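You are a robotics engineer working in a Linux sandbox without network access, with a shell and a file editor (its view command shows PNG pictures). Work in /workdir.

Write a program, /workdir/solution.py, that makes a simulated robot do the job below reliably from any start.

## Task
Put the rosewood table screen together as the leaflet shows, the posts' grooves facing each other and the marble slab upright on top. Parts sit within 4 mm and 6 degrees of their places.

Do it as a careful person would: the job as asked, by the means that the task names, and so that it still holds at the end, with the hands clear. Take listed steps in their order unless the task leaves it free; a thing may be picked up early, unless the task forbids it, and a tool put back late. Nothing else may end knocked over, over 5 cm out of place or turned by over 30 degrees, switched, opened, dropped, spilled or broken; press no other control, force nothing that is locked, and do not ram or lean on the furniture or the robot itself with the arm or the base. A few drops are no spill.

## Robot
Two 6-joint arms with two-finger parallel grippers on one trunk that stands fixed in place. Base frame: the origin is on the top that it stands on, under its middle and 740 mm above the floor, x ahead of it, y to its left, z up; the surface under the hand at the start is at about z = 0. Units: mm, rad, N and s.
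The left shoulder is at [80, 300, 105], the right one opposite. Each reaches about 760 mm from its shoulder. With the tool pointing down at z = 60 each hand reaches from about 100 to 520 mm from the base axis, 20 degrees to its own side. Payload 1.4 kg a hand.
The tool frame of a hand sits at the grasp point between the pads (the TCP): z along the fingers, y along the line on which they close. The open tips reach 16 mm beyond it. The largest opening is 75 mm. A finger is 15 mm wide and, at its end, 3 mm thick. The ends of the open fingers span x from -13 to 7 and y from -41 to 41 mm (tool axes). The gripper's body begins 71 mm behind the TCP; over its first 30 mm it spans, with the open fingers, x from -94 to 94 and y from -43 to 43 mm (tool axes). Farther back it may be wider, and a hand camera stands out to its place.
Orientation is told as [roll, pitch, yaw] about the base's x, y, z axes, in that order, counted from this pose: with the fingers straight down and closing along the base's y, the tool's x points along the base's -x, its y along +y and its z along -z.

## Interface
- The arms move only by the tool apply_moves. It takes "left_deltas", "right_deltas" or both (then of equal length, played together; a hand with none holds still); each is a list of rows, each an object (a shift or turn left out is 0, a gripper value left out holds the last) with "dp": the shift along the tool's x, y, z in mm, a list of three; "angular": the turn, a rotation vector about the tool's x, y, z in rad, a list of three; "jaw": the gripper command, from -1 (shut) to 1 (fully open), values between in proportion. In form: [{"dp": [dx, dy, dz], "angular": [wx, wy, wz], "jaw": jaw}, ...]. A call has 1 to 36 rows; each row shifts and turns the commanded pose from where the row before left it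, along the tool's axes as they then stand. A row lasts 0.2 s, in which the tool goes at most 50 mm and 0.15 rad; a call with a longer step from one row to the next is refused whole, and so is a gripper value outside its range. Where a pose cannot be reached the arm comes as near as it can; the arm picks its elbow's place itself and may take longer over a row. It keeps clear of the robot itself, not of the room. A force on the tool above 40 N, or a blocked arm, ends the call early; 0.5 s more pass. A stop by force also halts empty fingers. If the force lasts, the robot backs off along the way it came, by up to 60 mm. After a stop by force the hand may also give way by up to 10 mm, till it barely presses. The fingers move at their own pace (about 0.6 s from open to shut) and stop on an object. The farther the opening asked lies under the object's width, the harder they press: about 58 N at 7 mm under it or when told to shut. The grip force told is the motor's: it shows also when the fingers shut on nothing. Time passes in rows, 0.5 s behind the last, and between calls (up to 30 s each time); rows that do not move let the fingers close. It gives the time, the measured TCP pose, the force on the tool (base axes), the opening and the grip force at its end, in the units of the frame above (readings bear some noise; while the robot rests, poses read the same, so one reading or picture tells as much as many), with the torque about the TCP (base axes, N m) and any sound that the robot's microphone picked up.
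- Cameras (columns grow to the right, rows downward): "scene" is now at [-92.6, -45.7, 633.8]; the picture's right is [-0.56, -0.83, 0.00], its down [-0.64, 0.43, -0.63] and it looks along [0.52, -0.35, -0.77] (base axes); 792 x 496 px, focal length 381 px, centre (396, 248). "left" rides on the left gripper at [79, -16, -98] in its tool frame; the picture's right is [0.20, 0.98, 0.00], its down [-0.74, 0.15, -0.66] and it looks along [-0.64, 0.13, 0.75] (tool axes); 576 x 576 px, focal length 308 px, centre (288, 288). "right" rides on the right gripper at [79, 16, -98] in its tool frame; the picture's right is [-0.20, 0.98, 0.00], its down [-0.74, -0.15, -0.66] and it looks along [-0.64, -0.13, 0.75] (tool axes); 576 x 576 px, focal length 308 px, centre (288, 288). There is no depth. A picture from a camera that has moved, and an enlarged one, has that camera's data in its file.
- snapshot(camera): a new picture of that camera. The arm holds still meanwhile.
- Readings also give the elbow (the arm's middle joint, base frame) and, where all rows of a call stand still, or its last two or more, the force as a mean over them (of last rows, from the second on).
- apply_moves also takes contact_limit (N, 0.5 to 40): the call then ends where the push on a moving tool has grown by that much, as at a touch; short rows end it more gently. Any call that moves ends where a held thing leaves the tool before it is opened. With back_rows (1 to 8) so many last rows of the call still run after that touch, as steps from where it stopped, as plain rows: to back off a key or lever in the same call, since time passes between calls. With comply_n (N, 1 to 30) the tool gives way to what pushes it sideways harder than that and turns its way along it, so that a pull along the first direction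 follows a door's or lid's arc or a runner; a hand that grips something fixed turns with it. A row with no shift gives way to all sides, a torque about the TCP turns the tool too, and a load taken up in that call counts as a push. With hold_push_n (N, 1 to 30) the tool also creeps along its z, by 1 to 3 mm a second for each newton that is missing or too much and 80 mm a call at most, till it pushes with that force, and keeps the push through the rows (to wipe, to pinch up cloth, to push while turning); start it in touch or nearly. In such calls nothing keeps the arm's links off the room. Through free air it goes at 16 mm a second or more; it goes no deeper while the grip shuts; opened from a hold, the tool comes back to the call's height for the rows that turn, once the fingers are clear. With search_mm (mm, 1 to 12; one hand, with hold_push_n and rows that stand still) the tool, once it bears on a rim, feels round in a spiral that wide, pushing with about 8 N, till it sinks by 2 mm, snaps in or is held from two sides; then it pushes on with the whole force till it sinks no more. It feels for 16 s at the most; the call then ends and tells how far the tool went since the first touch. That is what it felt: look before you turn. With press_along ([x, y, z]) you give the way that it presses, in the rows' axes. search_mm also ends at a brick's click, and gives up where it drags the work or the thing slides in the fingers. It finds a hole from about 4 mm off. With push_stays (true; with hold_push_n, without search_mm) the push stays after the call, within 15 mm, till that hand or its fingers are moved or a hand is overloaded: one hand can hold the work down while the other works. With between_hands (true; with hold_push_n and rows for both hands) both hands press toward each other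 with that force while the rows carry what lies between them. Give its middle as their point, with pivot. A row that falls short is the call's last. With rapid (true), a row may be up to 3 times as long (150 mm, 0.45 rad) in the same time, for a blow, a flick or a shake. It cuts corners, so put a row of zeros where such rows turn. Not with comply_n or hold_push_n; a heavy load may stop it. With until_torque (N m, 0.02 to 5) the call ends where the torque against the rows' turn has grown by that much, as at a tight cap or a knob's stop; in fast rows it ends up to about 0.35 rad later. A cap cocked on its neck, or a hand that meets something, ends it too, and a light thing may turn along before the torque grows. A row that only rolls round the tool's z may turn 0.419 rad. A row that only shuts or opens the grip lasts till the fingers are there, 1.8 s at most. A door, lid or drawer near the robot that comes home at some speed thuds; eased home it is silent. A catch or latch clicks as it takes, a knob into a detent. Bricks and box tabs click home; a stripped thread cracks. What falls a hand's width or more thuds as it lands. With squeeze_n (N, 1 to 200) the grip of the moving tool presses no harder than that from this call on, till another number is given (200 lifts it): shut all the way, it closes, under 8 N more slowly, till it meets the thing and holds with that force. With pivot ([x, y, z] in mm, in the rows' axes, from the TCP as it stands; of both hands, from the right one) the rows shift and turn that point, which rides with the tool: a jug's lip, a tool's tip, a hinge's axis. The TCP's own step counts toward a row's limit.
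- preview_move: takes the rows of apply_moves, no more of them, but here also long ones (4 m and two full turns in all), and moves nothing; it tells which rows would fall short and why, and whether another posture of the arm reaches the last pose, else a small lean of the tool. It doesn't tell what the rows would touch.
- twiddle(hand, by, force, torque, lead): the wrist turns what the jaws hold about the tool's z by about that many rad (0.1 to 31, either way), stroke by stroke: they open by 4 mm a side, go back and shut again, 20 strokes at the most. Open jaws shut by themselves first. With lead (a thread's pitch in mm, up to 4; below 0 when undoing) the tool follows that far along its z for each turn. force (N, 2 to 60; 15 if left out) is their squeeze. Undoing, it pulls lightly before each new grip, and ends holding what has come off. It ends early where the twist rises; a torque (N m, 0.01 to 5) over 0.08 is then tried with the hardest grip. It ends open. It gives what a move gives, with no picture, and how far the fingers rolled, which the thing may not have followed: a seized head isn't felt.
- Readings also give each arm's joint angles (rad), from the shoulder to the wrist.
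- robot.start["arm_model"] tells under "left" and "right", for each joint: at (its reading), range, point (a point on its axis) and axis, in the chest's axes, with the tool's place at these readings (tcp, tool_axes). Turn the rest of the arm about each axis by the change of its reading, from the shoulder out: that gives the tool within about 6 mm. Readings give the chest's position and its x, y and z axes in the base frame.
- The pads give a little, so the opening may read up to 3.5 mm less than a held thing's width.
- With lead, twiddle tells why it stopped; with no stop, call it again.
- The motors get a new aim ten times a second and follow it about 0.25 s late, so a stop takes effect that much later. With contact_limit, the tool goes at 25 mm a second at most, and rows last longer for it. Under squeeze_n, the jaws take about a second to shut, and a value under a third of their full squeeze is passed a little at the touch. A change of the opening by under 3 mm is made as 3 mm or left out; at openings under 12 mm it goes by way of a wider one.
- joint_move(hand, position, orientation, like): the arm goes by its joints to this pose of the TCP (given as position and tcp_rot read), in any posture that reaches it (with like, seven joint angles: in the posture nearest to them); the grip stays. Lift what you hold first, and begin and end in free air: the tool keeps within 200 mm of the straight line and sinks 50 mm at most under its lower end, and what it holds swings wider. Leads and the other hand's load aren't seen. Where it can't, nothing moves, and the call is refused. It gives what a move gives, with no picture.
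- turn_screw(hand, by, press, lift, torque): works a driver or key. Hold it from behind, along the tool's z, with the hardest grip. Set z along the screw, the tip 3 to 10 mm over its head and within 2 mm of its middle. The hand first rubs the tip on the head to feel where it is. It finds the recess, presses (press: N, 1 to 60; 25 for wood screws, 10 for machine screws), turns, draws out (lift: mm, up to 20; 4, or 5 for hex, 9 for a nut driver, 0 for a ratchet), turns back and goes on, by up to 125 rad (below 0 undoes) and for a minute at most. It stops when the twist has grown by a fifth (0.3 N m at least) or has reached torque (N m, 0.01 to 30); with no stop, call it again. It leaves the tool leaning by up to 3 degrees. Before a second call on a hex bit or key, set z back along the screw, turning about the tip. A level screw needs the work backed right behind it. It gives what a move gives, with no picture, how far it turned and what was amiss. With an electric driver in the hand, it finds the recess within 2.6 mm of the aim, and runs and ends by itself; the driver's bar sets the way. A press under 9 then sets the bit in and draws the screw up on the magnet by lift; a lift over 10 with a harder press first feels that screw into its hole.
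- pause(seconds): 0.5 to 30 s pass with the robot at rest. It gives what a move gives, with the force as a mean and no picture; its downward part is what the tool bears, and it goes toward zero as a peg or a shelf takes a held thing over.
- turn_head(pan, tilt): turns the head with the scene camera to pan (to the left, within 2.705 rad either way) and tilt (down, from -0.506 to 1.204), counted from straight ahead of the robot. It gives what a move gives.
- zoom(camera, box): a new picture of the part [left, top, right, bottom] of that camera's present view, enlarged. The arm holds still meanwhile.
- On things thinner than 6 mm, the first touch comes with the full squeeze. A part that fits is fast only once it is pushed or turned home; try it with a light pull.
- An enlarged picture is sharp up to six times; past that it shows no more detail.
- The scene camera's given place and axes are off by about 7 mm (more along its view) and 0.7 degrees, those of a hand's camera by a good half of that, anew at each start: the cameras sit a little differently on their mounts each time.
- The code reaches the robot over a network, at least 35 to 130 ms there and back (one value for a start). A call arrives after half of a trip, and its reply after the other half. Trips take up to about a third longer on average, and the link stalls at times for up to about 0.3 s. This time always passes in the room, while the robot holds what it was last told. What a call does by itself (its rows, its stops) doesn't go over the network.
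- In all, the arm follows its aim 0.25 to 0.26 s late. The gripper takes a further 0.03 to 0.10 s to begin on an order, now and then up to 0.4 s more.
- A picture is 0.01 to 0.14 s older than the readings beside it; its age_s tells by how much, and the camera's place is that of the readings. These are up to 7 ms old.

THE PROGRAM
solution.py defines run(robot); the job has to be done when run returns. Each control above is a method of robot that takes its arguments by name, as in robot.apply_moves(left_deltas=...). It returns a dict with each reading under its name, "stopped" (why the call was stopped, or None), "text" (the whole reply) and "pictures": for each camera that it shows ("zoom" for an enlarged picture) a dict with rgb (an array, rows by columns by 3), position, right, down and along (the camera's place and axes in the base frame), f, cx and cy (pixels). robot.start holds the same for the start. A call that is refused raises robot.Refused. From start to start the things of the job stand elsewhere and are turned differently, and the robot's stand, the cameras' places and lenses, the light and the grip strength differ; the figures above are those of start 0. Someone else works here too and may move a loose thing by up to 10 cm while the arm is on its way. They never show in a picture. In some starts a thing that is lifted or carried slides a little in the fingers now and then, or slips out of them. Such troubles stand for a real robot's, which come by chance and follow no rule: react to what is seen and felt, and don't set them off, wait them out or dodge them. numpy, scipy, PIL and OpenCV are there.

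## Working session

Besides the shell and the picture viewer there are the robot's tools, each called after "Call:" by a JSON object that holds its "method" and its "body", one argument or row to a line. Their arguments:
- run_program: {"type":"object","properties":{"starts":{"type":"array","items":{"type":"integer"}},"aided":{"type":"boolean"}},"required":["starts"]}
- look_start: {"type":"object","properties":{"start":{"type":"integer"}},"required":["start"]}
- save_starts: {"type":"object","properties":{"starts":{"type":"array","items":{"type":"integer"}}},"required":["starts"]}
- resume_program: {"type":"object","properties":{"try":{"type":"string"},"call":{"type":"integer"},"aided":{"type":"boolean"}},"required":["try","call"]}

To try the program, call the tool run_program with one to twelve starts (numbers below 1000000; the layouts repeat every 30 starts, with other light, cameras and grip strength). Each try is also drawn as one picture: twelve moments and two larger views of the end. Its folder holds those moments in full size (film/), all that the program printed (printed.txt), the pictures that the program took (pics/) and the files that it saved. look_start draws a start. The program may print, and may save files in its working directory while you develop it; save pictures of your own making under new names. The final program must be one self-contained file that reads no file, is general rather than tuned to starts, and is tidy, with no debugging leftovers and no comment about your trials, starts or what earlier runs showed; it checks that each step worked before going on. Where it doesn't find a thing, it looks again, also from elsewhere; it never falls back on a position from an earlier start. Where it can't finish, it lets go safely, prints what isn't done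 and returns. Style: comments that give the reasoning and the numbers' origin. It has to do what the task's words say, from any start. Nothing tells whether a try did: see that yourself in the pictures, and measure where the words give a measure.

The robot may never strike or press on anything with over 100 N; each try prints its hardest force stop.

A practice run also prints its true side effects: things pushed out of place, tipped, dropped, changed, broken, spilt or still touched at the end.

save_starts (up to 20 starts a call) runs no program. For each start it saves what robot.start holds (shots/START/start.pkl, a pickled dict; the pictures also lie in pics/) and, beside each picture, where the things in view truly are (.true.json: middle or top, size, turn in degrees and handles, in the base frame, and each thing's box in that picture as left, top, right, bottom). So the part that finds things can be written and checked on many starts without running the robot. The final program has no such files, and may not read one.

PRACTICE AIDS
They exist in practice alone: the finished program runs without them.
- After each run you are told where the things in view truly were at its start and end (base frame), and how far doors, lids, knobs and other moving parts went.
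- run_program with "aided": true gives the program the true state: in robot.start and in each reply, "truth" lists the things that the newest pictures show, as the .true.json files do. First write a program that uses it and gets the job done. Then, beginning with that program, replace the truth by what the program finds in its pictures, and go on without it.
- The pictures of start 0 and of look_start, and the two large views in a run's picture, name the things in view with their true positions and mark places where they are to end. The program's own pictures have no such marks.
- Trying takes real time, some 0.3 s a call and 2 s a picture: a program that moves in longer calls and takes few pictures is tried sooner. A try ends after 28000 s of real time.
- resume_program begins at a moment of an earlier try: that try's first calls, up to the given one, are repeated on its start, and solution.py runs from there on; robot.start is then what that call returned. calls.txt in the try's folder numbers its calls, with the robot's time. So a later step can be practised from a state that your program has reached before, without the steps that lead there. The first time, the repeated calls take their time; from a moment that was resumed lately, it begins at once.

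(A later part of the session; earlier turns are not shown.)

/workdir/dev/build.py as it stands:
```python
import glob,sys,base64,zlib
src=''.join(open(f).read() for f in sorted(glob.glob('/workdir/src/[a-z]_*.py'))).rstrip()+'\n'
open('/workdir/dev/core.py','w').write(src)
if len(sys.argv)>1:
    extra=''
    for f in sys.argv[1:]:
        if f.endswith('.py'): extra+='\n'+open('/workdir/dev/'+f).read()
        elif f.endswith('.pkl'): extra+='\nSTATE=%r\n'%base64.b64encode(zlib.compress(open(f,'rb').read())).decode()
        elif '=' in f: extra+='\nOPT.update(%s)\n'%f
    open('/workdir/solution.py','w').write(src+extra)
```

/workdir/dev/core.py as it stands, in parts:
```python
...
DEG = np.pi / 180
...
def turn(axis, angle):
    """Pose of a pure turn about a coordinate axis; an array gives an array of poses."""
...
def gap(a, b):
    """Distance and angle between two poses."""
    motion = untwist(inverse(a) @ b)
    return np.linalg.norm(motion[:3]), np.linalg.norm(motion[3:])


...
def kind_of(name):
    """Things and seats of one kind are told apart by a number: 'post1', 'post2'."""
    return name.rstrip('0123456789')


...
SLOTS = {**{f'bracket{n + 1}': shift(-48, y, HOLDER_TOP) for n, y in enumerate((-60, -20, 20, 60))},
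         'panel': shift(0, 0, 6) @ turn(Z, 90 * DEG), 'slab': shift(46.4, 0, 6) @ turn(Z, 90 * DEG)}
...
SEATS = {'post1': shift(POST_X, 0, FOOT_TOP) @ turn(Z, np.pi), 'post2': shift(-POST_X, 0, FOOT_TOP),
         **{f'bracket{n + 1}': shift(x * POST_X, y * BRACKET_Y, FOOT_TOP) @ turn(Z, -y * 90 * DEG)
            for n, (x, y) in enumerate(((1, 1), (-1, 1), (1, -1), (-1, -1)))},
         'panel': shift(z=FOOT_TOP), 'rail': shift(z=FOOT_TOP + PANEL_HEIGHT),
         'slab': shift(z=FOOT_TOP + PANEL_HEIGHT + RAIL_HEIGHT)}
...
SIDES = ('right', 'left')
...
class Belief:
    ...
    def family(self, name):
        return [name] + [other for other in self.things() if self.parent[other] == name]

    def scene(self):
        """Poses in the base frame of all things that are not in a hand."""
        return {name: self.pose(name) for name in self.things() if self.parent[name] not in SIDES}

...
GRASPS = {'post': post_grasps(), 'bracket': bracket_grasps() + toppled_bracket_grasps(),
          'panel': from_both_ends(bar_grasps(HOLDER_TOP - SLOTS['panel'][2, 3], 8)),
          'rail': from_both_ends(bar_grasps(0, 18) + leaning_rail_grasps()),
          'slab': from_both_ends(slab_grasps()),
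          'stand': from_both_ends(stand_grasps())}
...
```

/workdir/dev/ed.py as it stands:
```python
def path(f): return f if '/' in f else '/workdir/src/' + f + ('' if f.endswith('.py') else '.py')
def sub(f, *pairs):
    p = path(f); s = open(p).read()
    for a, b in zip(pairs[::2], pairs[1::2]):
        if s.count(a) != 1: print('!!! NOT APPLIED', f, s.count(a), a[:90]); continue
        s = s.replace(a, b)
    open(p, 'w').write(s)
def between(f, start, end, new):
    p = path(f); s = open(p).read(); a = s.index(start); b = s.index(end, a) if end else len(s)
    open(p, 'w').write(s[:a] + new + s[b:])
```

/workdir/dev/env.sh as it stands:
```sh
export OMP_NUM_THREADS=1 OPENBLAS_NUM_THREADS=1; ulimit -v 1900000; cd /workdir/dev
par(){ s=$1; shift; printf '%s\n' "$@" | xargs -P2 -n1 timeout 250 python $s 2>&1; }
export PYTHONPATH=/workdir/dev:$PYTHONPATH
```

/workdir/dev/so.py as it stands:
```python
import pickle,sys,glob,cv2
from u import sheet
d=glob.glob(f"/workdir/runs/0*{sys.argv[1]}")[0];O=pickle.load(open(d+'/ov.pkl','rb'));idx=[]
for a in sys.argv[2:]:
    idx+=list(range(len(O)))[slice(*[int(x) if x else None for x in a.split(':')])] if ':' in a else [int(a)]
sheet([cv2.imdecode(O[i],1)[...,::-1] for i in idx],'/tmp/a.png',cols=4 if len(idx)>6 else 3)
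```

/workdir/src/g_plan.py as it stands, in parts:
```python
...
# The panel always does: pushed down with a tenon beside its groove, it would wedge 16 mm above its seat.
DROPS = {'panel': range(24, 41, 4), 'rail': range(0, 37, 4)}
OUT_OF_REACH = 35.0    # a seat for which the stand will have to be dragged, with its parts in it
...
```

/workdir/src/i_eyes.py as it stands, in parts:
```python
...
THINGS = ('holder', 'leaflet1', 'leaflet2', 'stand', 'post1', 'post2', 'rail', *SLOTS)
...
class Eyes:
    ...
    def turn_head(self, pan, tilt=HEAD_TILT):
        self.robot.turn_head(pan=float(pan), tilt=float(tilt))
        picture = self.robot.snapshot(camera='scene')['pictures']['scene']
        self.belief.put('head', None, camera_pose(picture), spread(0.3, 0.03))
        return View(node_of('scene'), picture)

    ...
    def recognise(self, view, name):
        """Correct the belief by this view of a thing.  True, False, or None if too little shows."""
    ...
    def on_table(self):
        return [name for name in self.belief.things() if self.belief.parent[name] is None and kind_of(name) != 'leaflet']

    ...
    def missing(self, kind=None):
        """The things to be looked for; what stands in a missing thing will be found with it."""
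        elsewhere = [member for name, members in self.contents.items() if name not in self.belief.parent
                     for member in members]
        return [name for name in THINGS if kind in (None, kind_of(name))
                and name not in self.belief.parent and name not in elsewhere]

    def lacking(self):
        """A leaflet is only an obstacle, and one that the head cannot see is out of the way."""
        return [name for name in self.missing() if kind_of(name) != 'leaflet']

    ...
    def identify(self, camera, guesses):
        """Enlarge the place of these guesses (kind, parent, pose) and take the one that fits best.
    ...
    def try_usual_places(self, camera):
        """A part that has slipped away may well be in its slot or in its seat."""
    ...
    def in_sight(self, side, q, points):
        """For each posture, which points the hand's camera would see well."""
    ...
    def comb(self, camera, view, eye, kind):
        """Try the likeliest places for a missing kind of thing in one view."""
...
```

View /workdir/runs/044_start117/film.png

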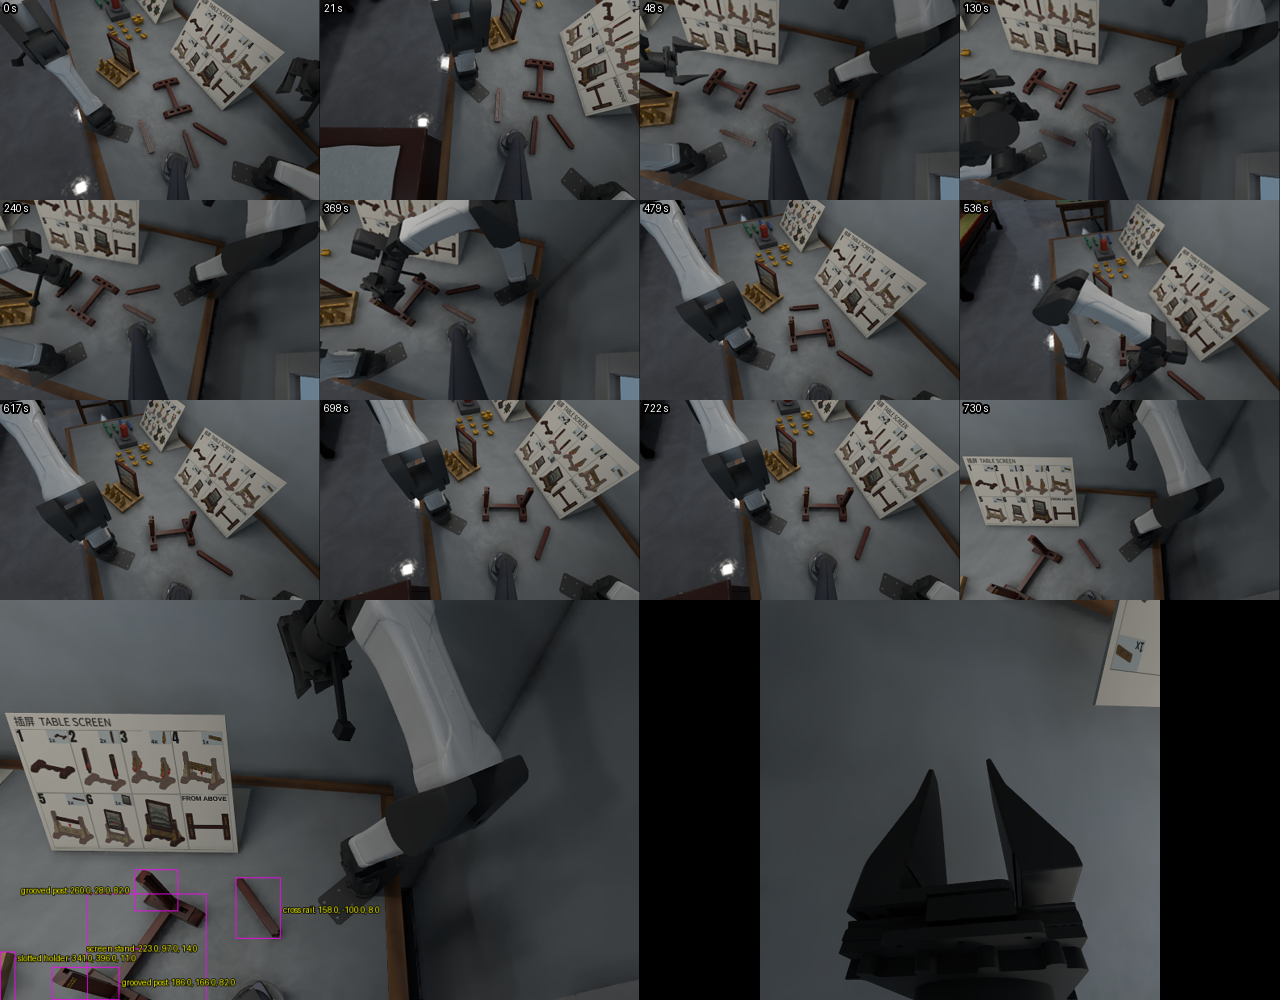

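```bash
cd /workdir/dev; . ./env.sh; cat > e8.py <<'EOF'
import sys; sys.path.insert(0,'/workdir/dev')
from ed import *
between('i_eyes.py', "    def try_usual_places(self, camera):", "    def in_sight(self, side, q, points):", '''    def try_usual_places(self, camera, kind):
        """A part that has got away may well be in a slot or seat, and look there like one that lies."""
        for parent, places in (('holder', SLOTS), ('stand', SEATS)):
            for pose in (pose for seat, pose in places.items() if kind_of(seat) == kind):
                taken = any(gap(pose, self.belief.local[name])[0] < 10 for name in self.belief.family(parent)[1:])
                if parent in self.belief.parent and kind in self.fallen and self.missing(kind) and not taken:
                    poses = pose @ turn(Z, np.arange(4 if kind == 'post' else 1) * 90 * DEG)
                    self.identify(camera, [(kind, parent, turned) for turned in poses])

    def survey(self):
        """Search the whole table with the head's camera."""
        if not self.lacking():
            return
        shots = [(self.turn_head(pan), self.belief.pose('head')) for pan in (0.35, -0.7)]
        for kind in dict.fromkeys(map(kind_of, THINGS)):
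            self.try_usual_places('scene', kind)
            for view, head in shots:
                self.comb('scene', view, head @ self.belief.local[view.camera], kind)

    def glance(self, side):
        """Take in all that a hand's camera sees."""
        view = self.view(side)
        for name in self.on_table():
            self.recognise(view, name)
        for kind in dict.fromkeys(map(kind_of, self.lacking())):
            self.try_usual_places(side, kind)
            self.comb(side, view, self.belief.pose(view.camera), kind)

''')
EOF
python e8.py; ./lg 44_start97 535 665 "line to|learn|settled|credit|jaw" | cut -c1-170 | tail -90
```

```text
[549] fit 212 c549 s holder True 0.59/0.60 sh0.70 f 941 [0.7 -0.6 -0. 0. -0. 0.1]
[550] fit 213 c550 s rail True 0.85/0.85 sh0.47 f 1492 [0.1 -0.1 -0. 0. -0. -0. ]
[551] fit 214 c551 s stand True 0.45/0.45 sh0.72 f 1355 [-0.3 -0.3 0.1 -0. -0. 0. ]
[554] fit 215 c554 l rail True 0.82/0.82 sh0.30 f 308 [1.2 -1.1 0.7 -0. -0.1 -0.1]
[554] fit 216 c554 l stand True 0.58/0.59 sh0.62 f 308 [0.5 0. -0.5 -0.1 -0.1 -0.2]
[555] fit 217 c555 l post1 True 0.76/0.80/0.79/0.80 sh0.69 f 592 [-0. -0. -0. 0.3 -0. 0.4]
[555] fit 218 c555 l post2 True 0.75/0.76/0.75/0.76 sh0.49 f 592 [0. -0. -0. 0. 0. -0.3]
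[555] fit 219 c555 l panel True 0.59/0.71/0.72 sh0.69 f 592 [-0. -0. -0. -0.7 0. 0. ]
[558] fit 220 c558 s stand True 0.48/0.48 sh0.72 f 1296 [-0. -0.4 -0. -0. -0. -0.1]
[558] fit 221 c558 s post1 True 0.61/0.62/0.61/0.62 sh0.75 f 1296 [-0. -0. -0.1 -0.1 0.1 0. ]
[558] fit 222 c558 s post2 True 0.61/0.61/0.60/0.60 sh0.86 f 1296 [0. -0. -0.1 -0.1 -0.2 -0.1]
[558] fit 223 c558 s panel True 0.56/0.57/0.56 sh0.37 f 1296 [-1. -0.1 -0.1 0.1 0.1 -0.3]
[558] ## c558 812s plan(1s) rail:r -> rail tilt 30 drop 0
[563] fit 224 c563 r rail True 0.68/0.57 sh1.00 f 621 [-0.8 1.1 -0.6 0.2 0.2 -0.4]
[565] fit 225 c565 r rail True 0.66/0.65 sh1.00 f 586 [0.1 0.1 -0.2 -0. 0. -0.1]
[571] fit 226 c571 r rail True 0.71/0.69/0.69 sh0.79 f 641 [0.1 0. 0.2 0.2 -0.2 -0. ]
[572] fit 227 c572 s post1 True 0.60/0.61/0.60/0.61 sh0.75 f 1355 [-0. -0. 0. 0.1 0.1 0.1]
[572] fit 228 c572 s post2 True 0.63/0.63/0.63/0.63 sh0.86 f 1355 [-0. 0. -0. -0. -0.2 -0.2]
[572] fit 229 c572 s stand True 0.51/0.51 sh0.72 f 1355 [-0. 0. 0. -0. -0. 0.1]
[576] fit 230 c576 r post1 True 0.67/0.67/0.67/0.67 sh0.17 f 435 [-0. 0.1 -0. 0. -0. -0. ]
[576] fit 231 c576 r post2 True 0.73/0.80/0.74/0.80 sh0.33 f 435 [-0.1 0.3 -0.3 -0. 0. 0. ]
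[576] fit 232 c576 r rail True-MOVED 0.20/0.38/0.69 sh0.81 f 435 [-0.1 0.3 -8.4 0.4 6.1 -0.1]
[576] fit 233 c576 r stand True 0.38/0.38 sh0.29 f 435 [0.2 0.3 0.2 -0.1 -0.1 0.4]
[578] fit 234 c578 r post1 True 0.56/0.63/0.59/0.63 sh0.16 f 393 [0.3 1.5 -0.4 0.2 -0.1 0. ]
[578] fit 235 c578 r post2 True 0.61/0.77/0.68/0.77 sh0.31 f 393 [0.5 0.3 0. 0. -0. -0.1]
[578] fit 236 c578 r rail True 0.69/0.63/0.70 sh0.83 f 393 [0.1 0.1 -0. 0.2 -0. 0.1]
[578] fit 237 c578 r stand True 0.38/0.38 sh0.26 f 393 [-0.1 0.4 0.3 -0. -0. 0.2]
[578] tops [73.7 0.1] [-74.5 0.2]
[580] fit 238 c580 s rail True 0.61/0.61/0.61 sh0.22 f 1261 [0.3 0.2 0.2 0.1 -0. 0. ]
[580] fit 239 c580 s stand True 0.51/0.51 sh0.42 f 1261 [0.1 -0.8 0. -0. 0. -0.4]
[581] fit 240 c581 r post1 True 0.60/0.66/0.66/0.66 sh0.18 f 383 [0.1 -0.4 0. -0. -0. 0. ]
[581] fit 241 c581 r post2 True 0.57/0.65/0.62/0.68 sh0.30 f 383 [0. -0.1 0. 0. 0. -0.1]
[581] fit 242 c581 r rail True 0.67/0.68/0.68 sh0.83 f 383 [0.1 0.1 -0.1 0.1 -0. 0.1]
[581] fit 243 c581 r stand True 0.38/0.38 sh0.24 f 383 [-0.1 0.7 0.3 -0.1 -0.1 0.3]
[581] tops [73.7 -0. ] [-74.4 0.1]
[582] tops [73.7 -0. ] [-74.4 0.1]
[584] ## rub 2.6 [-1.1 -0. -3.7] -> [0.9 -0.1 -2.4]
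[586] ## rub 2.6 [-2.8 0.1 -7.2] -> [7.2 -3.4 3.6]
[592] ## rub 1.7 [-3. 0.2 -6.4] -> [2.1 0.5 -3.7]
[598] fit 244 c598 r stand True 0.44/0.41 sh0.23 f 308 [0.5 -0.7 0.2 -0.2 -0. 0.1]
[600] ## take stock
[601] fit 245 c601 s holder True 0.59/0.60 sh0.70 f 943 [0.2 -0. -0. 0. -0. 0. ]
[602] fit 246 c602 s stand True 0.50/0.50 sh0.61 f 1348 [-0.3 -0.8 0. -0. -0. -0.1]
[605] fit 247 c605 l stand True 0.51/0.51 sh0.55 f 308 [-0.2 -0.5 0.3 -0.1 -0. -0.1]
[606] fit 248 c606 l post1 True 0.71/0.77/0.74/0.77 sh0.66 f 590 [-0.1 -0.1 0.1 -0.1 -1.7 0.1]
[606] fit 249 c606 l post2 True 0.74/0.75/0.75/0.75 sh0.42 f 590 [0. -0. -0. 0. 0.1 -0.1]
[606] fit 250 c606 l rail True 0.73/0.75/0.76 sh0.82 f 590 [0.1 0.2 -0.1 0.3 0.1 0. ]
[609] fit 251 c609 s stand True 0.50/0.50 sh0.61 f 1319 [0. 0. 0. -0. -0. 0.]
[609] fit 252 c609 s post1 True 0.68/0.69/0.67/0.69 sh0.62 f 1319 [-0. -0. -0.1 0.1 0.1 0.1]
[609] fit 253 c609 s post2 True 0.61/0.57/0.57/0.57 sh0.86 f 1319 [0. 0. -0.1 -0.2 -0.1 0.1]
[609] fit 254 c609 s rail True 0.66/0.66/0.65 sh0.38 f 1319 [0.5 0.1 0.1 0.1 0.2 -0.6]
[609] ## c609 896s plan(0s) slab:r -> slab tilt 58 drop 0
[613] fit 255 c613 r holder True 0.79/0.77 sh0.08 f 308 [-1.1 -0.2 -0.3 -0. 0.1 -0. ]
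[613] fit 256 c613 r slab True 0.79/0.79/0.81 sh0.18 f 308 [0. 0. -0. -0.1 -0. 0. ]
[615] fit 257 c615 r holder True 0.74/0.83 sh0.11 f 308 [0.4 0.3 0.1 0. -0. 0.1]
[615] fit 258 c615 r slab True 0.71/0.81/0.82 sh0.24 f 308 [0. -0. 0. -0. 0. 0.1]
[623] fit 259 c623 r slab True 0.74/0.78/0.78 sh0.36 f 365 [-0.3 0.1 0.2 0. 0.1 -0.1]
[624] fit 260 c624 s post1 None 0.53/0.54/0.51/0.54 sh0.11 f 1355 [-0. -0. -0. -0.1 -0. -0. ]
[624] fit 261 c624 s post2 True 0.63/0.63/0.63/0.63 sh0.86 f 1355 [0. 0. -0. -0.1 -0.2 0.1]
[624] fit 262 c624 s stand True 0.49/0.49 sh0.47 f 1355 [0. 0. 0. 0. -0. 0.2]
[628] fit 263 c628 r slab True 0.67/0.72/0.78 sh0.36 f 308 [0.1 0.1 0.1 0.1 -0. 0.1]
[629] fit 264 c629 s stand True 0.51/0.51 sh0.49 f 1348 [0. -0.2 -0. -0. -0. -0.2]
[631] fit 265 c631 r slab True 0.68/0.72/0.78 sh0.36 f 308 [0.1 0.1 0.1 0. -0. 0. ]
[632] fit 266 c632 s stand True 0.52/0.52 sh0.47 f 1348 [0. 0. -0. -0. -0. -0.]
[632] tops [74. 0.] [-74.4 0.3]
[635] fit 267 c635 s slab True 0.52/0.49/0.55 sh0.32 f 834 [1. 0. 0.5 0. -0.4 -0. ]
[635] fit 268 c635 s stand True 0.55/0.55 sh0.45 f 834 [0.1 0. 0. -0. 0. -0.1]
[636] fit 269 c636 r slab True 0.70/0.74/0.83 sh0.36 f 308 [0. 0. 0. 0. -0. 0.]
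[637] fit 270 c637 s stand True 0.52/0.53 sh0.44 f 1355 [-0.1 -0.1 -0. -0. -0. 0.1]
[637] tops [74. 0.] [-74.4 0.3]
[638] tops [74. 0.] [-74.4 0.3]
[650] fit 271 c650 r stand None 0.57/0.74 sh0.02 f 308 [1.2 0.5 0.7 0.1 -0.1 -0.2]
[650] fit 272 c650 r slab True 0.81/0.81/0.80 sh0.16 f 308 [-0.2 0.3 -0.3 -0.2 -0. -0. ]
[651] fit 273 c651 s stand True 0.54/0.54 sh0.40 f 1072 [0.1 -0.1 -0. -0. 0. -0. ]
[653] ## take stock
[654] fit 274 c654 s holder True 0.83/0.84 sh0.79 f 1145 [0.4 -0.1 -0. -0. 0. 0.1]
[655] fit 275 c655 s stand True 0.53/0.53 sh0.51 f 1077 [0.1 -0. -0. 0. -0. 0. ]
[655] ## offsets slab[-0.1 0.4 -0. ] post1[0. 0. 0.] post2[-0.2 0.1 -0. ]
[658] fit 276 c658 l stand True 0.52/0.53 sh0.49 f 308 [-0.2 -0.3 0.6 -0.2 0. -0.3]
[659] fit 277 c659 l post1 True 0.61/0.75/0.73/0.75 sh0.46 f 464 [-0.1 -0. -0. -0. -0.8 -0.3]
[659] fit 278 c659 l post2 True 0.63/0.67/0.64/0.67 sh0.20 f 464 [0. -0. -0. 0.1 0.1 -0.1]
[659] fit 279 c659 l slab True 0.85/0.89/0.91 sh0.41 f 464 [0.8 -0.3 -0.9 -0. 0.1 -0.1]
[662] fit 280 c662 s stand True 0.49/0.51 sh0.51 f 1062 [-0. 0.1 0. -0. 0. 0.1]
[662] fit 281 c662 s post1 True 0.79/0.80/0.79/0.80 sh0.16 f 1062 [-0. -0. 0. 0. -0. 0.2]
[662] fit 282 c662 s post2 True 0.63/0.56/0.63/0.56 sh0.85 f 1062 [0. -0. -0.1 -0.1 -0.3 -0.4]
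[662] fit 283 c662 s slab True 0.71/0.73/0.72 sh0.61 f 1062 [-0.1 -0.4 0.1 -0.4 0.1 0.1]
[662] ## offsets slab[1. -0. -0.7] post1[0.8 0.1 0. ] post2[-0.1 0. -0.1]
[662] ## c662 The screen is put together.
[662] ## sdr> sdr> sdr> p1r p2r> p2r p2r* b1r b2r> b2r* b3l> b3l> b3r b4r> b4r> b4r plr rlr*** sbr
[662] ## end calls 662 pics 187 real 973s sim 1053s
```

```bash
cd /workdir/dev; . ./env.sh; ./lg 44_start97 325 470 "learn|credit|swing" | cut -c1-150 | head -170
```

```text
[325] fit 124 c325 r bracket2 True 0.55/0.56/0.55 sh0.47 f 383 [0. 0. 0. 0. 0.1 -0. ]
[325] fit 125 c325 r stand True 0.43/0.43 sh0.59 f 383 [0.2 0.5 0.2 0.1 -0.1 -0.1]
[326] line to [254.6 -272.3 76.9] miss [-0.4 0.7 0.1] F [0.8 0. 1.2] w 7.2
[327] line to [254.6 -272.3 76.9] miss [0.8 -0.5 0.6] F [0.2 -1.7 1. ] w 7.2
[328] line to [254.6 -272.3 76.9] miss [-0.5 0.5 -0.3] F [-0.5 0.1 1.1] w 7.2
[328] settled [-0.3 0.5 -0.3] rot [0.2 -0.1 -0. ] F [-0.5 0.1 1.1]
[329] line to [254.6 -272.3 63.4] miss [-0.7 -0.2 -3.5] F [-0.6 -2.3 5.3] w 7.2
[330] line to [254.6 -272.3 66.9] miss [4. 3.2 5.9] F [1.9 0.2 0.5] w 7.2
[330] ## rub 1.6 [-0.7 -0.1 -3.5] -> [4.9 4.2 2.6]
[331] line to [254.6 -272.3 52.4] miss [1.7 0.2 -2.4] F [-2.2 -1.8 3.8] w 7.2
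[332] line to [252.9 -272.4 54.8] miss [0.3 1.2 -0.3] F [1. -0.7 -0.5] w 7.2
[333] jaw 20 -> 20.2
[334] line to [247.3 -282. 71.5] miss [1.6 -0.8 1.1] F [-1.1 1.1 -1.3] w 20.2
[335] line to [237.1 -299.2 101.4] miss [0.7 -1. -0.1] F [0.1 3.6 -0.4] w 20.2
[336] fit 126 c336 r stand True 0.41/0.44 sh0.71 f 436 [-0.8 -2.8 -0.1 -0.2 -0. -0.9]
[336] fit 127 c336 r bracket2 True 0.57/0.59/0.59 sh0.80 f 436 [-0.1 0.1 0.1 0.1 -0.7 -0.1]
[336] ## c336 527s plan(1s) bracket3:l -> ([400.0, -100.0], -60) tilt 24 drop 0
[341] fit 128 c341 l holder True 0.72/0.72 sh0.70 f 308 [0.6 -8.9 7.7 -1.3 -0.1 1.1]
[341] fit 129 c341 l rail True 0.88/0.90 sh0.44 f 308 [0.4 -0.2 -0. -0. 0. -0.2]
[341] fit 130 c341 l stand True 0.64/0.64 sh0.77 f 308 [0.1 -2.9 0.4 -0.1 0. -0.2]
[344] fit 131 c344 l holder True 0.74/0.74 sh0.50 f 308 [-3.4 4.9 -2.4 0.7 0.2 -0.5]
[344] fit 132 c344 l rail True 0.95/0.95 sh0.51 f 308 [-1.6 1.4 -1. -0. 0.1 0.2]
[344] fit 133 c344 l stand True 0.67/0.67 sh0.63 f 308 [-0.2 0.3 -0. -0. 0. -0. ]
[348] fit 134 c348 l holder True 0.72/0.71 sh0.53 f 308 [-2.7 -0.7 1. -0.5 0.1 -0.2]
[348] fit 135 c348 l rail True 0.96/0.95 sh0.79 f 308 [0.2 -1.2 -2.3 -0.2 0.1 -0.2]
[348] fit 136 c348 l stand True 0.73/0.73 sh0.72 f 308 [-0.1 0.3 0.6 0. -0. -0. ]
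[352] fit 137 c352 l holder True 0.64/0.64 sh0.82 f 308 [0.5 0.7 1.7 0. -0. 0.3]
[352] fit 138 c352 l rail True 0.96/0.96 sh0.47 f 308 [-0.6 0.8 0.3 0. -0. 0.1]
[352] fit 139 c352 l stand True 0.70/0.71 sh0.66 f 308 [-0.6 0.7 0.2 -0.1 0. -0. ]
[357] fit 140 c357 l rail True 0.95/0.94 sh0.81 f 308 [-0.5 -3. -5.4 -0.5 0.2 -0.1]
[357] fit 141 c357 l stand True 0.75/0.75 sh0.72 f 308 [-0. 0.2 0.4 -0. 0. -0.1]
[360] fit 142 c360 l holder True 0.79/0.80 sh0.43 f 308 [1.6 0.5 0.1 -0.1 0. 0.2]
[360] fit 143 c360 l rail True 0.94/0.94 sh0.43 f 308 [0.1 0.2 0.3 0. -0. 0. ]
[360] fit 144 c360 l stand True 0.72/0.72 sh0.63 f 308 [-0.4 0.1 0.3 0. -0. 0. ]
[360] ## c360 555s plan(2s) bracket3:l -> ([400.0, -100.0], -60) tilt 24 drop 0
[361] jaw 20 -> 20.0
[366] fit 145 c366 l holder True 0.58/0.59 sh0.60 f 381 [-0.5 -1.5 0.9 0. -0.1 -0.3]
[366] fit 146 c366 l bracket3 True 0.51/0.50/0.51 sh0.91 f 381 [-0.2 -0.2 0.2 -0.2 0.5 -0.1]
[367] line to [155.9 16.4 77. ] miss [0.3 0.5 0.1] F [0.1 -0.6 0.9] w 20.0
[368] fit 147 c368 l holder True 0.62/0.63 sh0.52 f 308 [-0.5 0. 0. -0. -0. -0.1]
[368] fit 148 c368 l bracket3 True 0.40/0.42/0.43 sh0.83 f 308 [-0.1 -0.1 0.1 0.1 -0.1 -0. ]
[369] line to [155.6 16.4 67. ] miss [0.2 0.6 0.3] F [0.3 0.9 1.1] w 20.0
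[369] settled [0.2 0.6 0.3] rot [-0.1 0. 0.1] F [0.3 0.9 1.1]
[370] line to [155.6 16.4 55. ] miss [0.4 -0.3 0.1] F [-0.7 -1.4 0.5] w 20.0
[371] jaw 0.0 -> 7.2
[372] line to [155.3 16.5 80. ] miss [-0.2 -1.4 1. ] F [0.5 -1. -0.5] w 7.2
[373] line to [160.5 -0.5 106.7] miss [1.1 -1.6 1.5] F [-1.8 4.7 -1.6] w 7.2
[374] fit 149 c374 l bracket3 True 0.59/0.62/0.62 sh0.53 f 694 [0.4 -0.1 -0.1 -0.2 -0.7 -0.1]
[379] fit 150 c379 l bracket3 True-MOVED 0.45/0.70/0.72 sh0.58 f 710 [-1.8 -0.2 -2.7 0. 0.7 -0.1]
[380] line to [399.2 -98.5 79.3] miss [-0.7 0.2 2.2] F [3.3 -3.4 0.3] w 7.2
[381] fit 151 c381 l bracket3 True 0.69/0.72/0.73 sh0.58 f 713 [-0.3 -0.1 0.3 0. -0.2 -0.1]
[382] line to [399.9 -99.7 58.5] miss [0.3 -0.6 0.1] F [3.2 -3.8 1.4] w 7.2
[382] settled [0.4 -0.6 0.1] rot [-0. -0.2 0.2] F [3.2 -3.8 1.4]
[383] fit 152 c383 s bracket3 True 0.71/0.76/0.77 sh0.37 f 1483 [0.6 -0.4 0.7 -0. -0.4 -0.2]
[384] fit 153 c384 l bracket3 True 0.68/0.69/0.70 sh0.58 f 713 [-0.1 -0. -0. 0. -0.2 -0. ]
[385] line to [399.9 -99.7 58.5] miss [0.5 -0.1 -0.5] F [1.9 -2.2 0.7] w 7.2
[385] settled [0.4 -0.2 -0.5] rot [0.2 -0. -0. ] F [1.9 -2.2 0.7]
[386] line to [399.9 -99.7 48. ] miss [-0.3 0.7 -3.5] F [3.6 -3.7 0.9] w 7.2
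[387] line to [400.2 -100.4 51.5] miss [0.3 0.4 0.1] F [3.6 -3.4 -0.3] w 7.2
[388] jaw 20 -> 20.2
[389] line to [394.7 -90.8 68.2] miss [0.2 -0. 0.5] F [3.3 -3.9 0.2] w 20.2
[390] line to [382.5 -69.7 104.8] miss [-0.3 0.5 -0.2] F [2.7 -3.9 1.3] w 20.2
[391] fit 154 c391 l bracket3 True 0.66/0.66 sh1.00 f 884 [1.5 3.1 1.2 -0.2 -0.3 0.1]
[391] ## c391 588s plan(0s) bracket3:r -> bracket2 tilt 0 drop 0
[394] jaw 20 -> 20.2
[398] fit 155 c398 r bracket3 True 0.62/0.64 sh1.00 f 1421 [-1. -0.9 0. -0.1 0. 0.3]
[399] line to [406.6 -106.2 73.1] miss [-0.1 -2.5 0.5] F [0.2 0. 1.6] w 20.2
[400] fit 156 c400 r bracket3 True 0.77/0.77 sh1.00 f 1146 [0.9 -0.2 -0.1 -0.1 -0.1 -0.1]
[401] line to [406.8 -106.5 63.1] miss [0.7 -2.3 1.3] F [0.5 0.4 1. ] w 20.2
[402] line to [406.8 -106.5 63.1] miss [0.7 0.8 1.5] F [-1.3 -1.6 0. ] w 20.2
[402] settled [0.7 0.8 1.5] rot [0.2 -0.3 0.1] F [-1.3 -1.6 0. ]
[403] line to [406.8 -106.5 51.1] miss [-0.8 0.9 -1. ] F [-0.3 -0.2 0.4] w 20.2
[404] jaw 0.0 -> 7.2
[405] line to [407.1 -107.7 76. ] miss [-0.2 2.6 -1.3] F [0.8 -0.3 -1.6] w 7.0
[406] line to [407.1 -107.7 84. ] miss [-1.1 1.9 -2.3] F [-0.2 0.3 0.4] w 7.0
[407] fit 157 c407 r bracket3 True 0.73/0.71/0.71 sh0.90 f 965 [0.7 -0.5 -0.4 -0.5 -0.1 -0. ]
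[410] fit 158 c410 r stand True 0.50/0.51 sh0.50 f 438 [0.4 1. 0. 0.1 -0.1 -0.1]
[411] line to [285.4 -219.8 92.5] miss [-0.7 -0.2 -0.2] F [3.5 2.5 2.1] w 7.0
[412] fit 159 c412 r stand True 0.49/0.49 sh0.52 f 366 [0.2 -0.2 0.3 -0. -0.1 -0. ]
[413] line to [283.3 -223.3 86.5] miss [-1. 0.3 -1.2] F [-1.4 1.2 0.2] w 7.0
[414] line to [283.3 -223.3 86.5] miss [-0.2 1.2 0.9] F [-0.1 0. 0.1] w 7.0
[415] line to [283.3 -223.3 86.5] miss [0.1 -0.2 0.5] F [0.3 -0.7 0.9] w 7.0
[415] settled [0. -0.2 0.4] rot [-0.1 0.1 0.2] F [0.3 -0.7 0.9]
[416] fit 160 c416 s bracket3 True 0.90/0.89/0.90 sh0.21 f 1331 [0.8 0.1 0.6 0. 0. -0.1]
[416] fit 161 c416 s stand True 0.58/0.58 sh0.43 f 1331 [-0.4 -0.3 -0. -0. -0. 0.2]
[417] fit 162 c417 r stand True 0.51/0.51 sh0.52 f 345 [-0.4 0.2 -0.1 0. 0. -0. ]
[418] line to [282.5 -223.3 86.2] miss [0.4 -0.4 -0.1] F [-0.5 -0.1 0.8] w 7.0
[418] settled [0.6 -0.4 -0.1] rot [0.2 -0.2 0.1] F [-0.5 -0.1 0.8]
[419] line to [282.5 -223.3 72.7] miss [0.1 -0.2 -0.2] F [-0.7 -0.7 1.4] w 7.0
[420] line to [282.5 -223.3 61.7] miss [-0.1 -1. -3. ] F [1.8 0.3 6. ] w 7.0
[421] line to [282.6 -222.3 64.7] miss [0.3 0.4 -0.4] F [-1.4 -2.5 -0.4] w 7.0
[422] jaw 20 -> 20.0
[423] line to [288.4 -212.8 81.3] miss [1.8 -1.4 0.7] F [-1.4 -1.5 -1. ] w 20.0
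[424] line to [298.8 -195.8 111.3] miss [1.4 0.5 1.2] F [-1.4 -0.6 -2.2] w 20.0
[425] fit 163 c425 r stand True 0.54/0.55 sh0.40 f 444 [0.3 0.6 -0.1 0.1 0. 0. ]
[425] ## c425 629s plan(1s) bracket4:r -> ([400.0, -100.0], -60) tilt 51 drop 0
[426] jaw 39.6 -> 39.2
[431] fit 164 c431 r holder True 0.51/0.52 sh0.33 f 308 [-0.8 -0.8 0.1 -0. 0. -0.2]
[431] fit 165 c431 r bracket4 True 0.53/0.54/0.54 sh0.78 f 308 [-0.1 -0.2 -0. 0.3 -0.2 -0.1]
[432] line to [157.5 36.5 73.6] miss [2.3 0.2 0.4] F [1. 0.7 0.9] w 39.2
[433] fit 166 c433 r holder True 0.56/0.55 sh0.31 f 308 [0.2 -0.1 0.2 0. 0. -0.1]
[433] fit 167 c433 r bracket4 True 0.70/0.68/0.69 sh0.67 f 308 [0. 0. 0. 0. -0. -0.2]
[434] line to [157.7 36.4 63.7] miss [1.2 -0.3 0.6] F [-0.2 0. 1.6] w 39.2
[435] line to [157.7 36.4 63.7] miss [0.9 0.7 0.5] F [-0.1 0.1 1. ] w 39.2
[435] settled [0.9 0.7 0.5] rot [0.2 -0.4 -0.2] F [-0.1 0.1 1. ]
[436] line to [157.7 36.4 51.7] miss [-1.2 0.7 0.8] F [-0.1 0.6 0.9] w 39.2
[437] jaw 0.0 -> 0.0
[437] ## c437 Trouble: the grip on the bracket4 is 0 mm wide.
[438] jaw 12.0 -> 12.0
[440] line to [167.9 12.6 105.2] miss [-1.5 -0.2 0.1] F [0.4 2.3 0. ] w 12.0
[443] ## take stock
[444] fit 168 c444 s holder True 0.57/0.57 sh0.72 f 940 [0.5 0.1 -0.1 0. -0. 0.1]
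[445] fit 169 c445 s rail True 0.85/0.87 sh0.48 f 1483 [1.7 -0.3 -0.1 -0. 0. 0. ]
[446] fit 170 c446 s stand True 0.57/0.57 sh0.81 f 1355 [0. -0.1 -0. 0. 0. 0.1]
[446] ## c446 651s plan(1s) bracket4:r -> ([400.0, -70.0], 105) tilt 12 drop 0
[447] jaw 20 -> 20.0
[452] fit 171 c452 r holder True 0.44/0.45 sh0.63 f 426 [0.4 1.4 -0.7 0. -0. -0.2]
[452] fit 172 c452 r bracket4 True 0.47/0.48/0.47 sh0.82 f 426 [-0.1 -0.1 0. -0.3 0.1 0.1]
[453] line to [147.1 55.6 78.6] miss [1.3 -0.9 -1. ] F [-0.6 -0.2 2.1] w 20.0
[454] fit 173 c454 r holder True 0.42/0.43 sh0.53 f 361 [0.1 -0. -0.3 -0.1 -0. -0. ]
[454] fit 174 c454 r bracket4 True 0.29/0.31/0.33 sh0.92 f 361 [-0. 0.1 0. -0. 0. -0.2]
[455] line to [147.1 55.8 68.6] miss [0.4 0. 1. ] F [-0.3 -0.9 0.2] w 20.0
[455] settled [0.4 0. 1. ] rot [-0. 0.1 -0. ] F [-0.3 -0.9 0.2]
[456] line to [147.1 55.8 56.6] miss [-0.4 -0.2 0. ] F [-0.8 -0.3 1. ] w 20.0
[457] jaw 0.0 -> 7.2
[458] line to [147.3 55.6 82. ] miss [-1.5 0.8 0.6] F [-0.5 -0.1 -0.9] w 7.2
[459] line to [135.9 93.8 141.9] miss [0.2 0.6 1.3] F [-1.1 -7. -2. ] w 7.2
[460] fit 175 c460 r bracket4 True 0.49/0.48/0.52 sh0.61 f 734 [-0.3 0.2 -0. 0.5 0. -0.1]
[464] fit 176 c464 r bracket4 True-MOVED 0.45/0.52/0.53 sh0.66 f 749 [-1.4 0. -2.7 -0. -0.4 -0.1]
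[465] line to [399.2 -67. 81.1] miss [0.2 1.1 1.9] F [-3. -2. -1.8] w 7.2
[466] fit 177 c466 r bracket4 True 0.53/0.55/0.54 sh0.65 f 743 [-0. -0. 0.1 -0. -0. 0. ]
[467] line to [398.8 -65.7 60. ] miss [0. -0.7 0.6] F [-0.2 -0.2 0.7] w 7.2
[467] settled [0.2 -1. 0.7] rot [0.1 0.3 -0.1] F [-0.2 -0.2 0.7]
[468] fit 178 c468 s bracket4 True 0.63/0.63/0.63 sh0.31 f 1492 [0.9 0.3 -0.3 0. -0. -0.1]
[469] fit 179 c469 r bracket4 True 0.52/0.54/0.56 sh0.65 f 749 [-0.1 -0. 0.1 -0. -0. 0.1]
[470] line to [398.9 -65.9 60.2] miss [-0.4 0.4 1.6] F [0.5 -0.2 1.3] w 7.2
[470] settled [-0.4 0.5 1.6] rot [-0. -0.1 -0.1] F [0.5 -0.2 1.3]
```

```bash
cd /workdir/dev; . ./env.sh; cat ../src/f_grasps.py; python so.py 44_start97 164:168; grep -h "jaw 39.6 \|grip on the bracket" ../runs/0[34]*/log.txt | head -40
```

```text
# ---------------------------------------------------------------------------------------------
# Ways to hold each part
# ---------------------------------------------------------------------------------------------

# `pose` is the tool's in the part's frame.  A grasp that is not `square` serves only to lay a part elsewhere.
Grasp = namedtuple('Grasp', 'pose width opening cost square', defaults=[True])
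TIP_HALF = 9.5         # half the width of a fingertip
TIP_CLEAR = 3.3        # left between a fingertip and what the part lies on


def grasp_at(tip, azimuth, tilt, width, cost=0.0, roll=0):
    """Grasp with the middle of the fingertips at this point of the part."""
    # The thin parts stand close together in the holder, so the fingers open less for them.
    opening = width + (12 if width < 10 else 16)
    return Grasp(shift(*tip) @ leaning(azimuth, tilt, roll) @ shift(3.5, 0, -17), width, opening, cost)


def tip_height(floor, tilt):
    return floor + TIP_CLEAR + TIP_HALF * abs(np.sin(tilt * DEG))


def post_grasps():
    grasps = []
    for azimuth in (0, 90, 180, 270):
        half, width = (9, 20) if azimuth % 180 == 0 else (10, 18)
        # From the side: to raise a post that lies (the hand cannot be quite level over the
        # stand, hence the tilts below 90), or only to lay it down elsewhere.
        # The camera sees only up to 80 mm toward the tenon, and the mortise should be in view.
        sides = [(tilt, z, 0, max((z + 26) * np.sin(tilt * DEG) - 58, 0) / 4)
                 for tilt in (48, 55, 63, 72) for z in (34, 44, 55, 70)]
        sides += [(tilt, z, roll, 1.0 + abs(z - 55) / 25) for tilt in (70, 90, 110) for z in (15, 55, 100)
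                  for roll in (0, 180) if (tilt, z, roll) != (70, 55, 0)]
        for tilt, z, roll, cost in sides:
            # Where no table is in the way, the fingers reach right past the post for a firmer hold.
            for past, extra in [(-tip_height(-half, 90 - tilt), 0.5)] + [(12, 0)] * (tilt < 70 and z < 60):
                tip = turn(Z, azimuth * DEG)[:3, :3] @ [past, 0, z]
                grasps.append(grasp_at(tip, azimuth, tilt, width, cost + extra, roll))
        # From above: to turn a post that stands.
        for tilt in (12, 24, 36, 48):
            tip = turn(Z, azimuth * DEG)[:3, :3] @ [tilt / 5, 0, POST_LENGTH - 26]
            grasps.append(grasp_at(tip, azimuth, tilt, width, 0.5))
    return grasps


def bracket_grasps():
    """The fingers have to stay off the post, which is 1 mm from the straight edge.

    Either their sloping back edge is toward it, with the hand tilted so that this edge is
    upright, or their straight front edge is, with the camera above the post.  Where the holder
    allows neither, the bracket is stood on the table for a new grip.
    """
    table = (    # azimuth, places of the fingertips, tilts, cost
        (0, ((8, 20), (8, 30)), (0, 12, 24, 34, 42, 48, 55), 0.0),
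        (0, ((3, 15),), (42, 48, 55), 1.0),
        (0, ((8, 40),), (-10, 0, 6, 12, 18, 24, 34, 42, 48, 55, 65, 75), 1.0),
        (0, ((12, 50),), (-10, 0, 8, 15, 22, 30), 1.5),
        (180, ((4.5, 20), (4.5, 30)), (-30, -20, -10, 0), 0.5),
        (180, ((6, 42),), (-50, -40, -30, -20, -10, 0, 10), 1.0),
        (180, ((8, 50),), (-15, -10, -5, 0, 5, 10), 1.5))
    return [grasp_at((x, 0, z), azimuth, tilt, 8, cost)
            for azimuth, tips, tilts, cost in table for x, z in tips for tilt in tilts]


def toppled_bracket_grasps():
    """By the edges, at the waist or the neck, where these are parallel; tilts over 60 only shift it."""
    places = ((6.2, 23, 23.6), (12.2, 47, 11.8))    # x and z of the fingertips, and the width there
    stances = ((51, 0), (55, 0), (59, 0), (44, 180), (48, 180), (52, 180), (68, 0), (90, 0), (90, 180), (110, 0))
    return [grasp_at((x, side * -tip_height(-4, 90 - tilt), z + np.clip((tilt - 60) / 4, 0, 7)),
                     side * 90, tilt, width, 3.0, roll)._replace(square=False)
            for x, z, width in places for side in (1, -1) for tilt, roll in stances]


def bar_grasps(floor, width):
    """Panel and rail; held off the middle, the hand fits lower between the posts."""
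    return [grasp_at((x, 0, tip_height(floor, tilt)), 0, tilt, width, abs(x) / 30)
            for tilt in (-15, 0, 8, 15, 22, 30, 40) for x in (-48, -36, -24, -12, 0)]


def leaning_rail_grasps():
    """A hand that leans outward reaches farther; the pads then hold the rail by two of its edges."""
    return [Grasp(shift(z=12) @ turn(X, lean * DEG) @ shift(z=-8) @ grasp_at((0, 0, tip_height(0, tilt)), 0, tilt, 18).pose,
                  20.0, 34.0, 4.0, False) for tilt in (0, 20, 35) for lean in (-12, 12)]


def slab_grasps():
    """Over its centre of mass, as deep as the palm allows; so high up the hand has to lean."""
    return [grasp_at((x, 0, SLAB_HEIGHT - depth), 0, tilt, 14, (12 - x) / 10) for x, depth, tilt in (
        (12, 26, 34), (12, 26, 42), (12, 25, 50), (12, 22, 58), (-6, 20, 70), (-10, 17, 82))]


def stand_grasps():
    """By the middle of the beam, which is over its centre of mass."""
    return [grasp_at((0, 0, tip_height(5, tilt)), 0, tilt, 17.6, abs(tilt) / 30) for tilt in (-15, 0, 20, 35)]


def from_both_ends(grasps):
    return grasps + [grasp._replace(pose=HALF_TURN @ grasp.pose) for grasp in grasps]


GRASPS = {'post': post_grasps(), 'bracket': bracket_grasps() + toppled_bracket_grasps(),
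          'panel': from_both_ends(bar_grasps(HOLDER_TOP - SLOTS['panel'][2, 3], 8)),
          'rail': from_both_ends(bar_grasps(0, 18) + leaning_rail_grasps()),
          'slab': from_both_ends(slab_grasps()),
          'stand': from_both_ends(stand_grasps())}
# With a post in it the stand is dragged by the end of a foot, or by the beam while there is room.
DRAG_GRASPS = GRASPS['stand'] + from_both_ends([grasp_at((x, -42, tip_height(1, tilt)), 90, tilt, 28, 2.0)
                                                for x in (-POST_X, POST_X) for tilt in (44, 52)])


[436] ## c436 Trouble: the grip on the bracket3 is 0 mm wide.
[396] ## c396 Trouble: the grip on the bracket4 is 0 mm wide.
[480]    jaw 39.6 -> 39.2
[503]    jaw 39.6 -> 39.8
[426]    jaw 39.6 -> 39.2
[437] ## c437 Trouble: the grip on the bracket4 is 0 mm wide.
```

View /tmp/a.png

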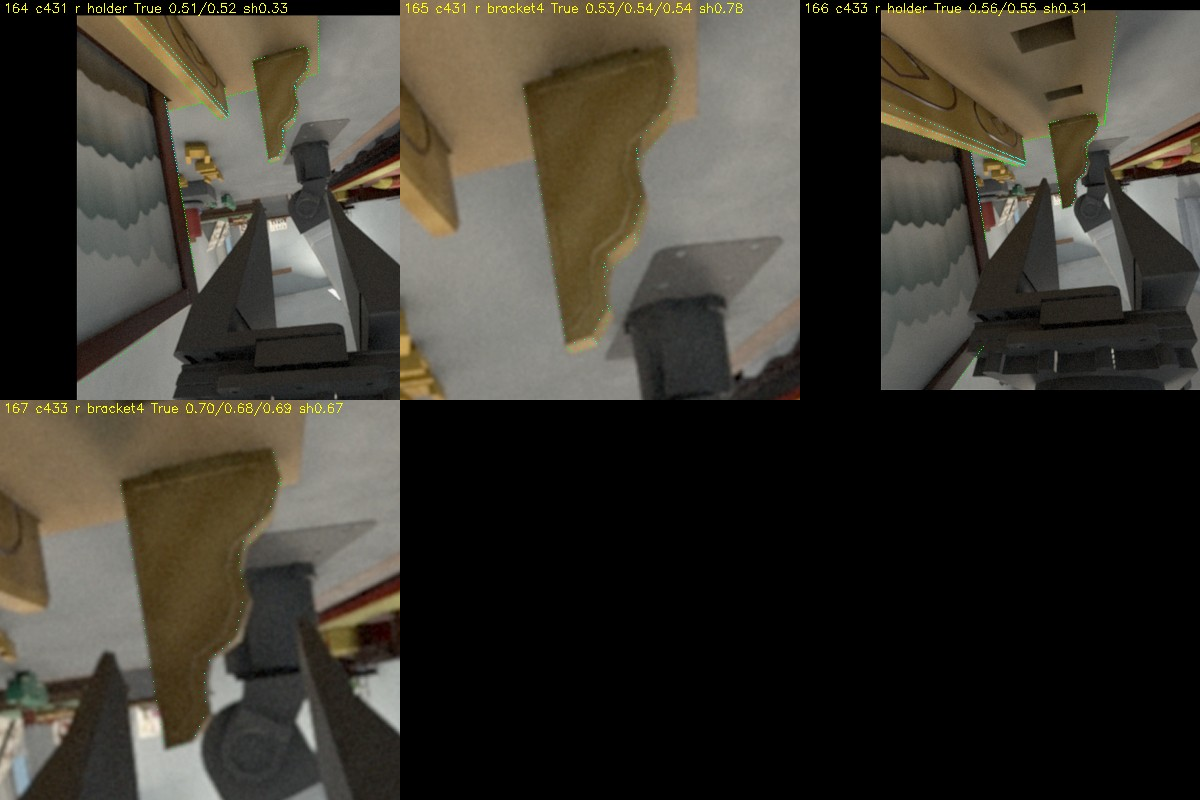

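```bash
cd /workdir; sed -n 272,352p src/g_plan.py
```

```text
class Planner:
    """Finds the next move for one state of the work.

    `scene` has the poses of all things; `standing` tells which part stands in which seat, and
    `filled` which of these seats are done (a post may stand in its mortise but face wrongly).
    A way to hold a thing is a `key`, (side, number of the grasp); `failed` lists the
    (name, side, grasp) that have led to trouble.
    """

    def __init__(self, room, scene, standing, filled, failed):
        self.room, self.standing, self.filled, self.failed = room, standing, filled, failed
        self.scene = {**scene, **{standing[seat]: scene['stand'] @ SEATS[seat] for seat in filled}}
        self.assembly = frozenset(['stand', *standing.values()])
        self.low = frozenset(name for name in scene if kind_of(name) in ('post', 'rail')) - self.assembly
        self.spaces, self.known_picks, self.known_ways = {}, {}, {}
        self.to_fill = sorted((seat for seat in SEATS if seat not in filled), key=lambda seat: seat not in standing)
        # The leaflet's order is kept, but the seats of one kind may be filled in any order.
        self.next_seats = [seat for seat in self.to_fill if kind_of(seat) == kind_of(self.to_fill[0])]
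        if self.to_fill[0] in standing:
            del self.next_seats[1:]

    def moved(self, name, goal):
        """The planner for the same state with one thing elsewhere."""
        change, family = goal @ inverse(self.scene[name]), self.assembly if name == 'stand' else [name]
        scene = {other: change @ pose if other in family else pose for other, pose in self.scene.items()}
        return Planner(self.room, scene, self.standing, self.filled, self.failed)

    def space(self, side, without=frozenset()):
        if (side, without) not in self.spaces:
            self.spaces[side, without] = self.room.space(side, bodies_of(self.scene, without))
        return self.spaces[side, without]

    def parts_for(self, seat):
        if seat in self.standing:
            return [self.standing[seat]]
        return [name for name in self.scene if kind_of(name) == kind_of(seat) and name not in self.assembly]

    def gone_by(self, seat):
        """The things that will have left their present places by this seat's turn."""
        return frozenset(name for name in self.scene if kind_of(name) in ORDER[:ORDER.index(kind_of(seat))])

    def picks(self, name, gone=frozenset()):
        """{key: (cost, tool pose)} for taking a thing from where it is."""
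        if (name, gone) in self.known_picks:
            return self.known_picks[name, gone]
        found = self.known_picks[name, gone] = {}
        leans = np.array(LEANS.get(kind_of(name), [0]) if name not in self.assembly else [0])
        for side, (number, grasp) in itertools.product(SIDES, enumerate(GRASPS[kind_of(name)])):
            space, key = self.space(side, gone | {name}), (side, number)
            hand = self.scene[name] @ grasp.pose
            pads = shift(*(hand @ shift(z=10))[:3, 3]) @ turn(Z, np.arctan2(hand[1, 1], hand[0, 1]) - np.pi / 2)
            raised = shift(z=(grasp.opening / 2 + 4) * np.abs(leans) * DEG)    # the lower finger keeps its height
            hands = raised @ pads @ turn(X, leans * DEG) @ inverse(pads) @ hand
            costs = space.strain(hands, LIFT_OUT + 12, SLACK_NOW) + np.abs(leans) / 2
            costs += sum(6 * np.exp(-np.dot(gap(grasp.pose, tried[2].pose), [1 / 30, 1 / (20 * DEG)]))
                         for tried in self.failed if tried[:2] == (name, side))
            for cost, hand in cheapest(zip(costs, hands)):
                if cost < found.get(key, NO_MOVE)[0]:
                    cost += space.tightness(side, grasp, hand)
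                    if cost < found.get(key, NO_MOVE)[0]:
                        found[key] = cost, hand
        return found

    def rest_of(self, name, as_it_lies=False):
        """How a thing can be set down on the table for a new grip; None if it cannot."""
        kind = kind_of(name)
        if kind not in RESTS or name in self.standing.values():
            return None
        # A post stays on the side it lies on: the fingers cannot get under it to roll it.
        rests = RESTS[kind][:None if as_it_lies or kind == 'post' else 1]
        return max(rests, key=lambda rest: rest[2, :3] @ self.scene[name][2, :3])

    def table_keys(self, name, as_it_lies=False):
        """The ways to hold a thing that keep the hand off the table when it rests there."""
        rest = self.rest_of(name, as_it_lies)
        return [(side, number) for side in SIDES for number, grasp in enumerate(GRASPS[kind_of(name)])
                if rest is not None and apply(rest @ grasp.pose, open_skin(side, grasp))[:, 2].min() > TIGHT]

    def beginnings(self, name, gone):
        """{key: rough cost} of getting a thing into the hand, at once or with a new grip."""
```

```bash
cd /workdir/dev; . ./env.sh; cat > e9.py <<'EOF'
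import sys; sys.path.insert(0,'/workdir/dev')
from ed import *
sub('g_plan.py', """        for side, (number, grasp) in itertools.product(SIDES, enumerate(GRASPS[kind_of(name)])):
            space, key = self.space(side, gone | {name}), (side, number)
""", """        # A bracket that stands would tip out of the shallow grips that are meant for a toppled one.
        grasps = [(number, grasp) for number, grasp in enumerate(GRASPS[kind_of(name)])
                  if grasp.square or kind_of(name) != 'bracket' or self.scene[name][2, Z] < 0.5]
        for side, (number, grasp) in itertools.product(SIDES, grasps):
            space, key = self.space(side, gone | {name}), (side, number)
""", "'panel': range(24, 41, 4)", "'panel': range(24, 33, 4)")
EOF
python e9.py; python build.py; nohup python t5.py $(seq 0 2 29) > /tmp/a.txt 2>&1 &
nohup python t5.py $(seq 1 2 29) > /tmp/b.txt 2>&1 & sleep 570; cat /tmp/a.txt /tmp/b.txt | wc -l
```

```text
23
```

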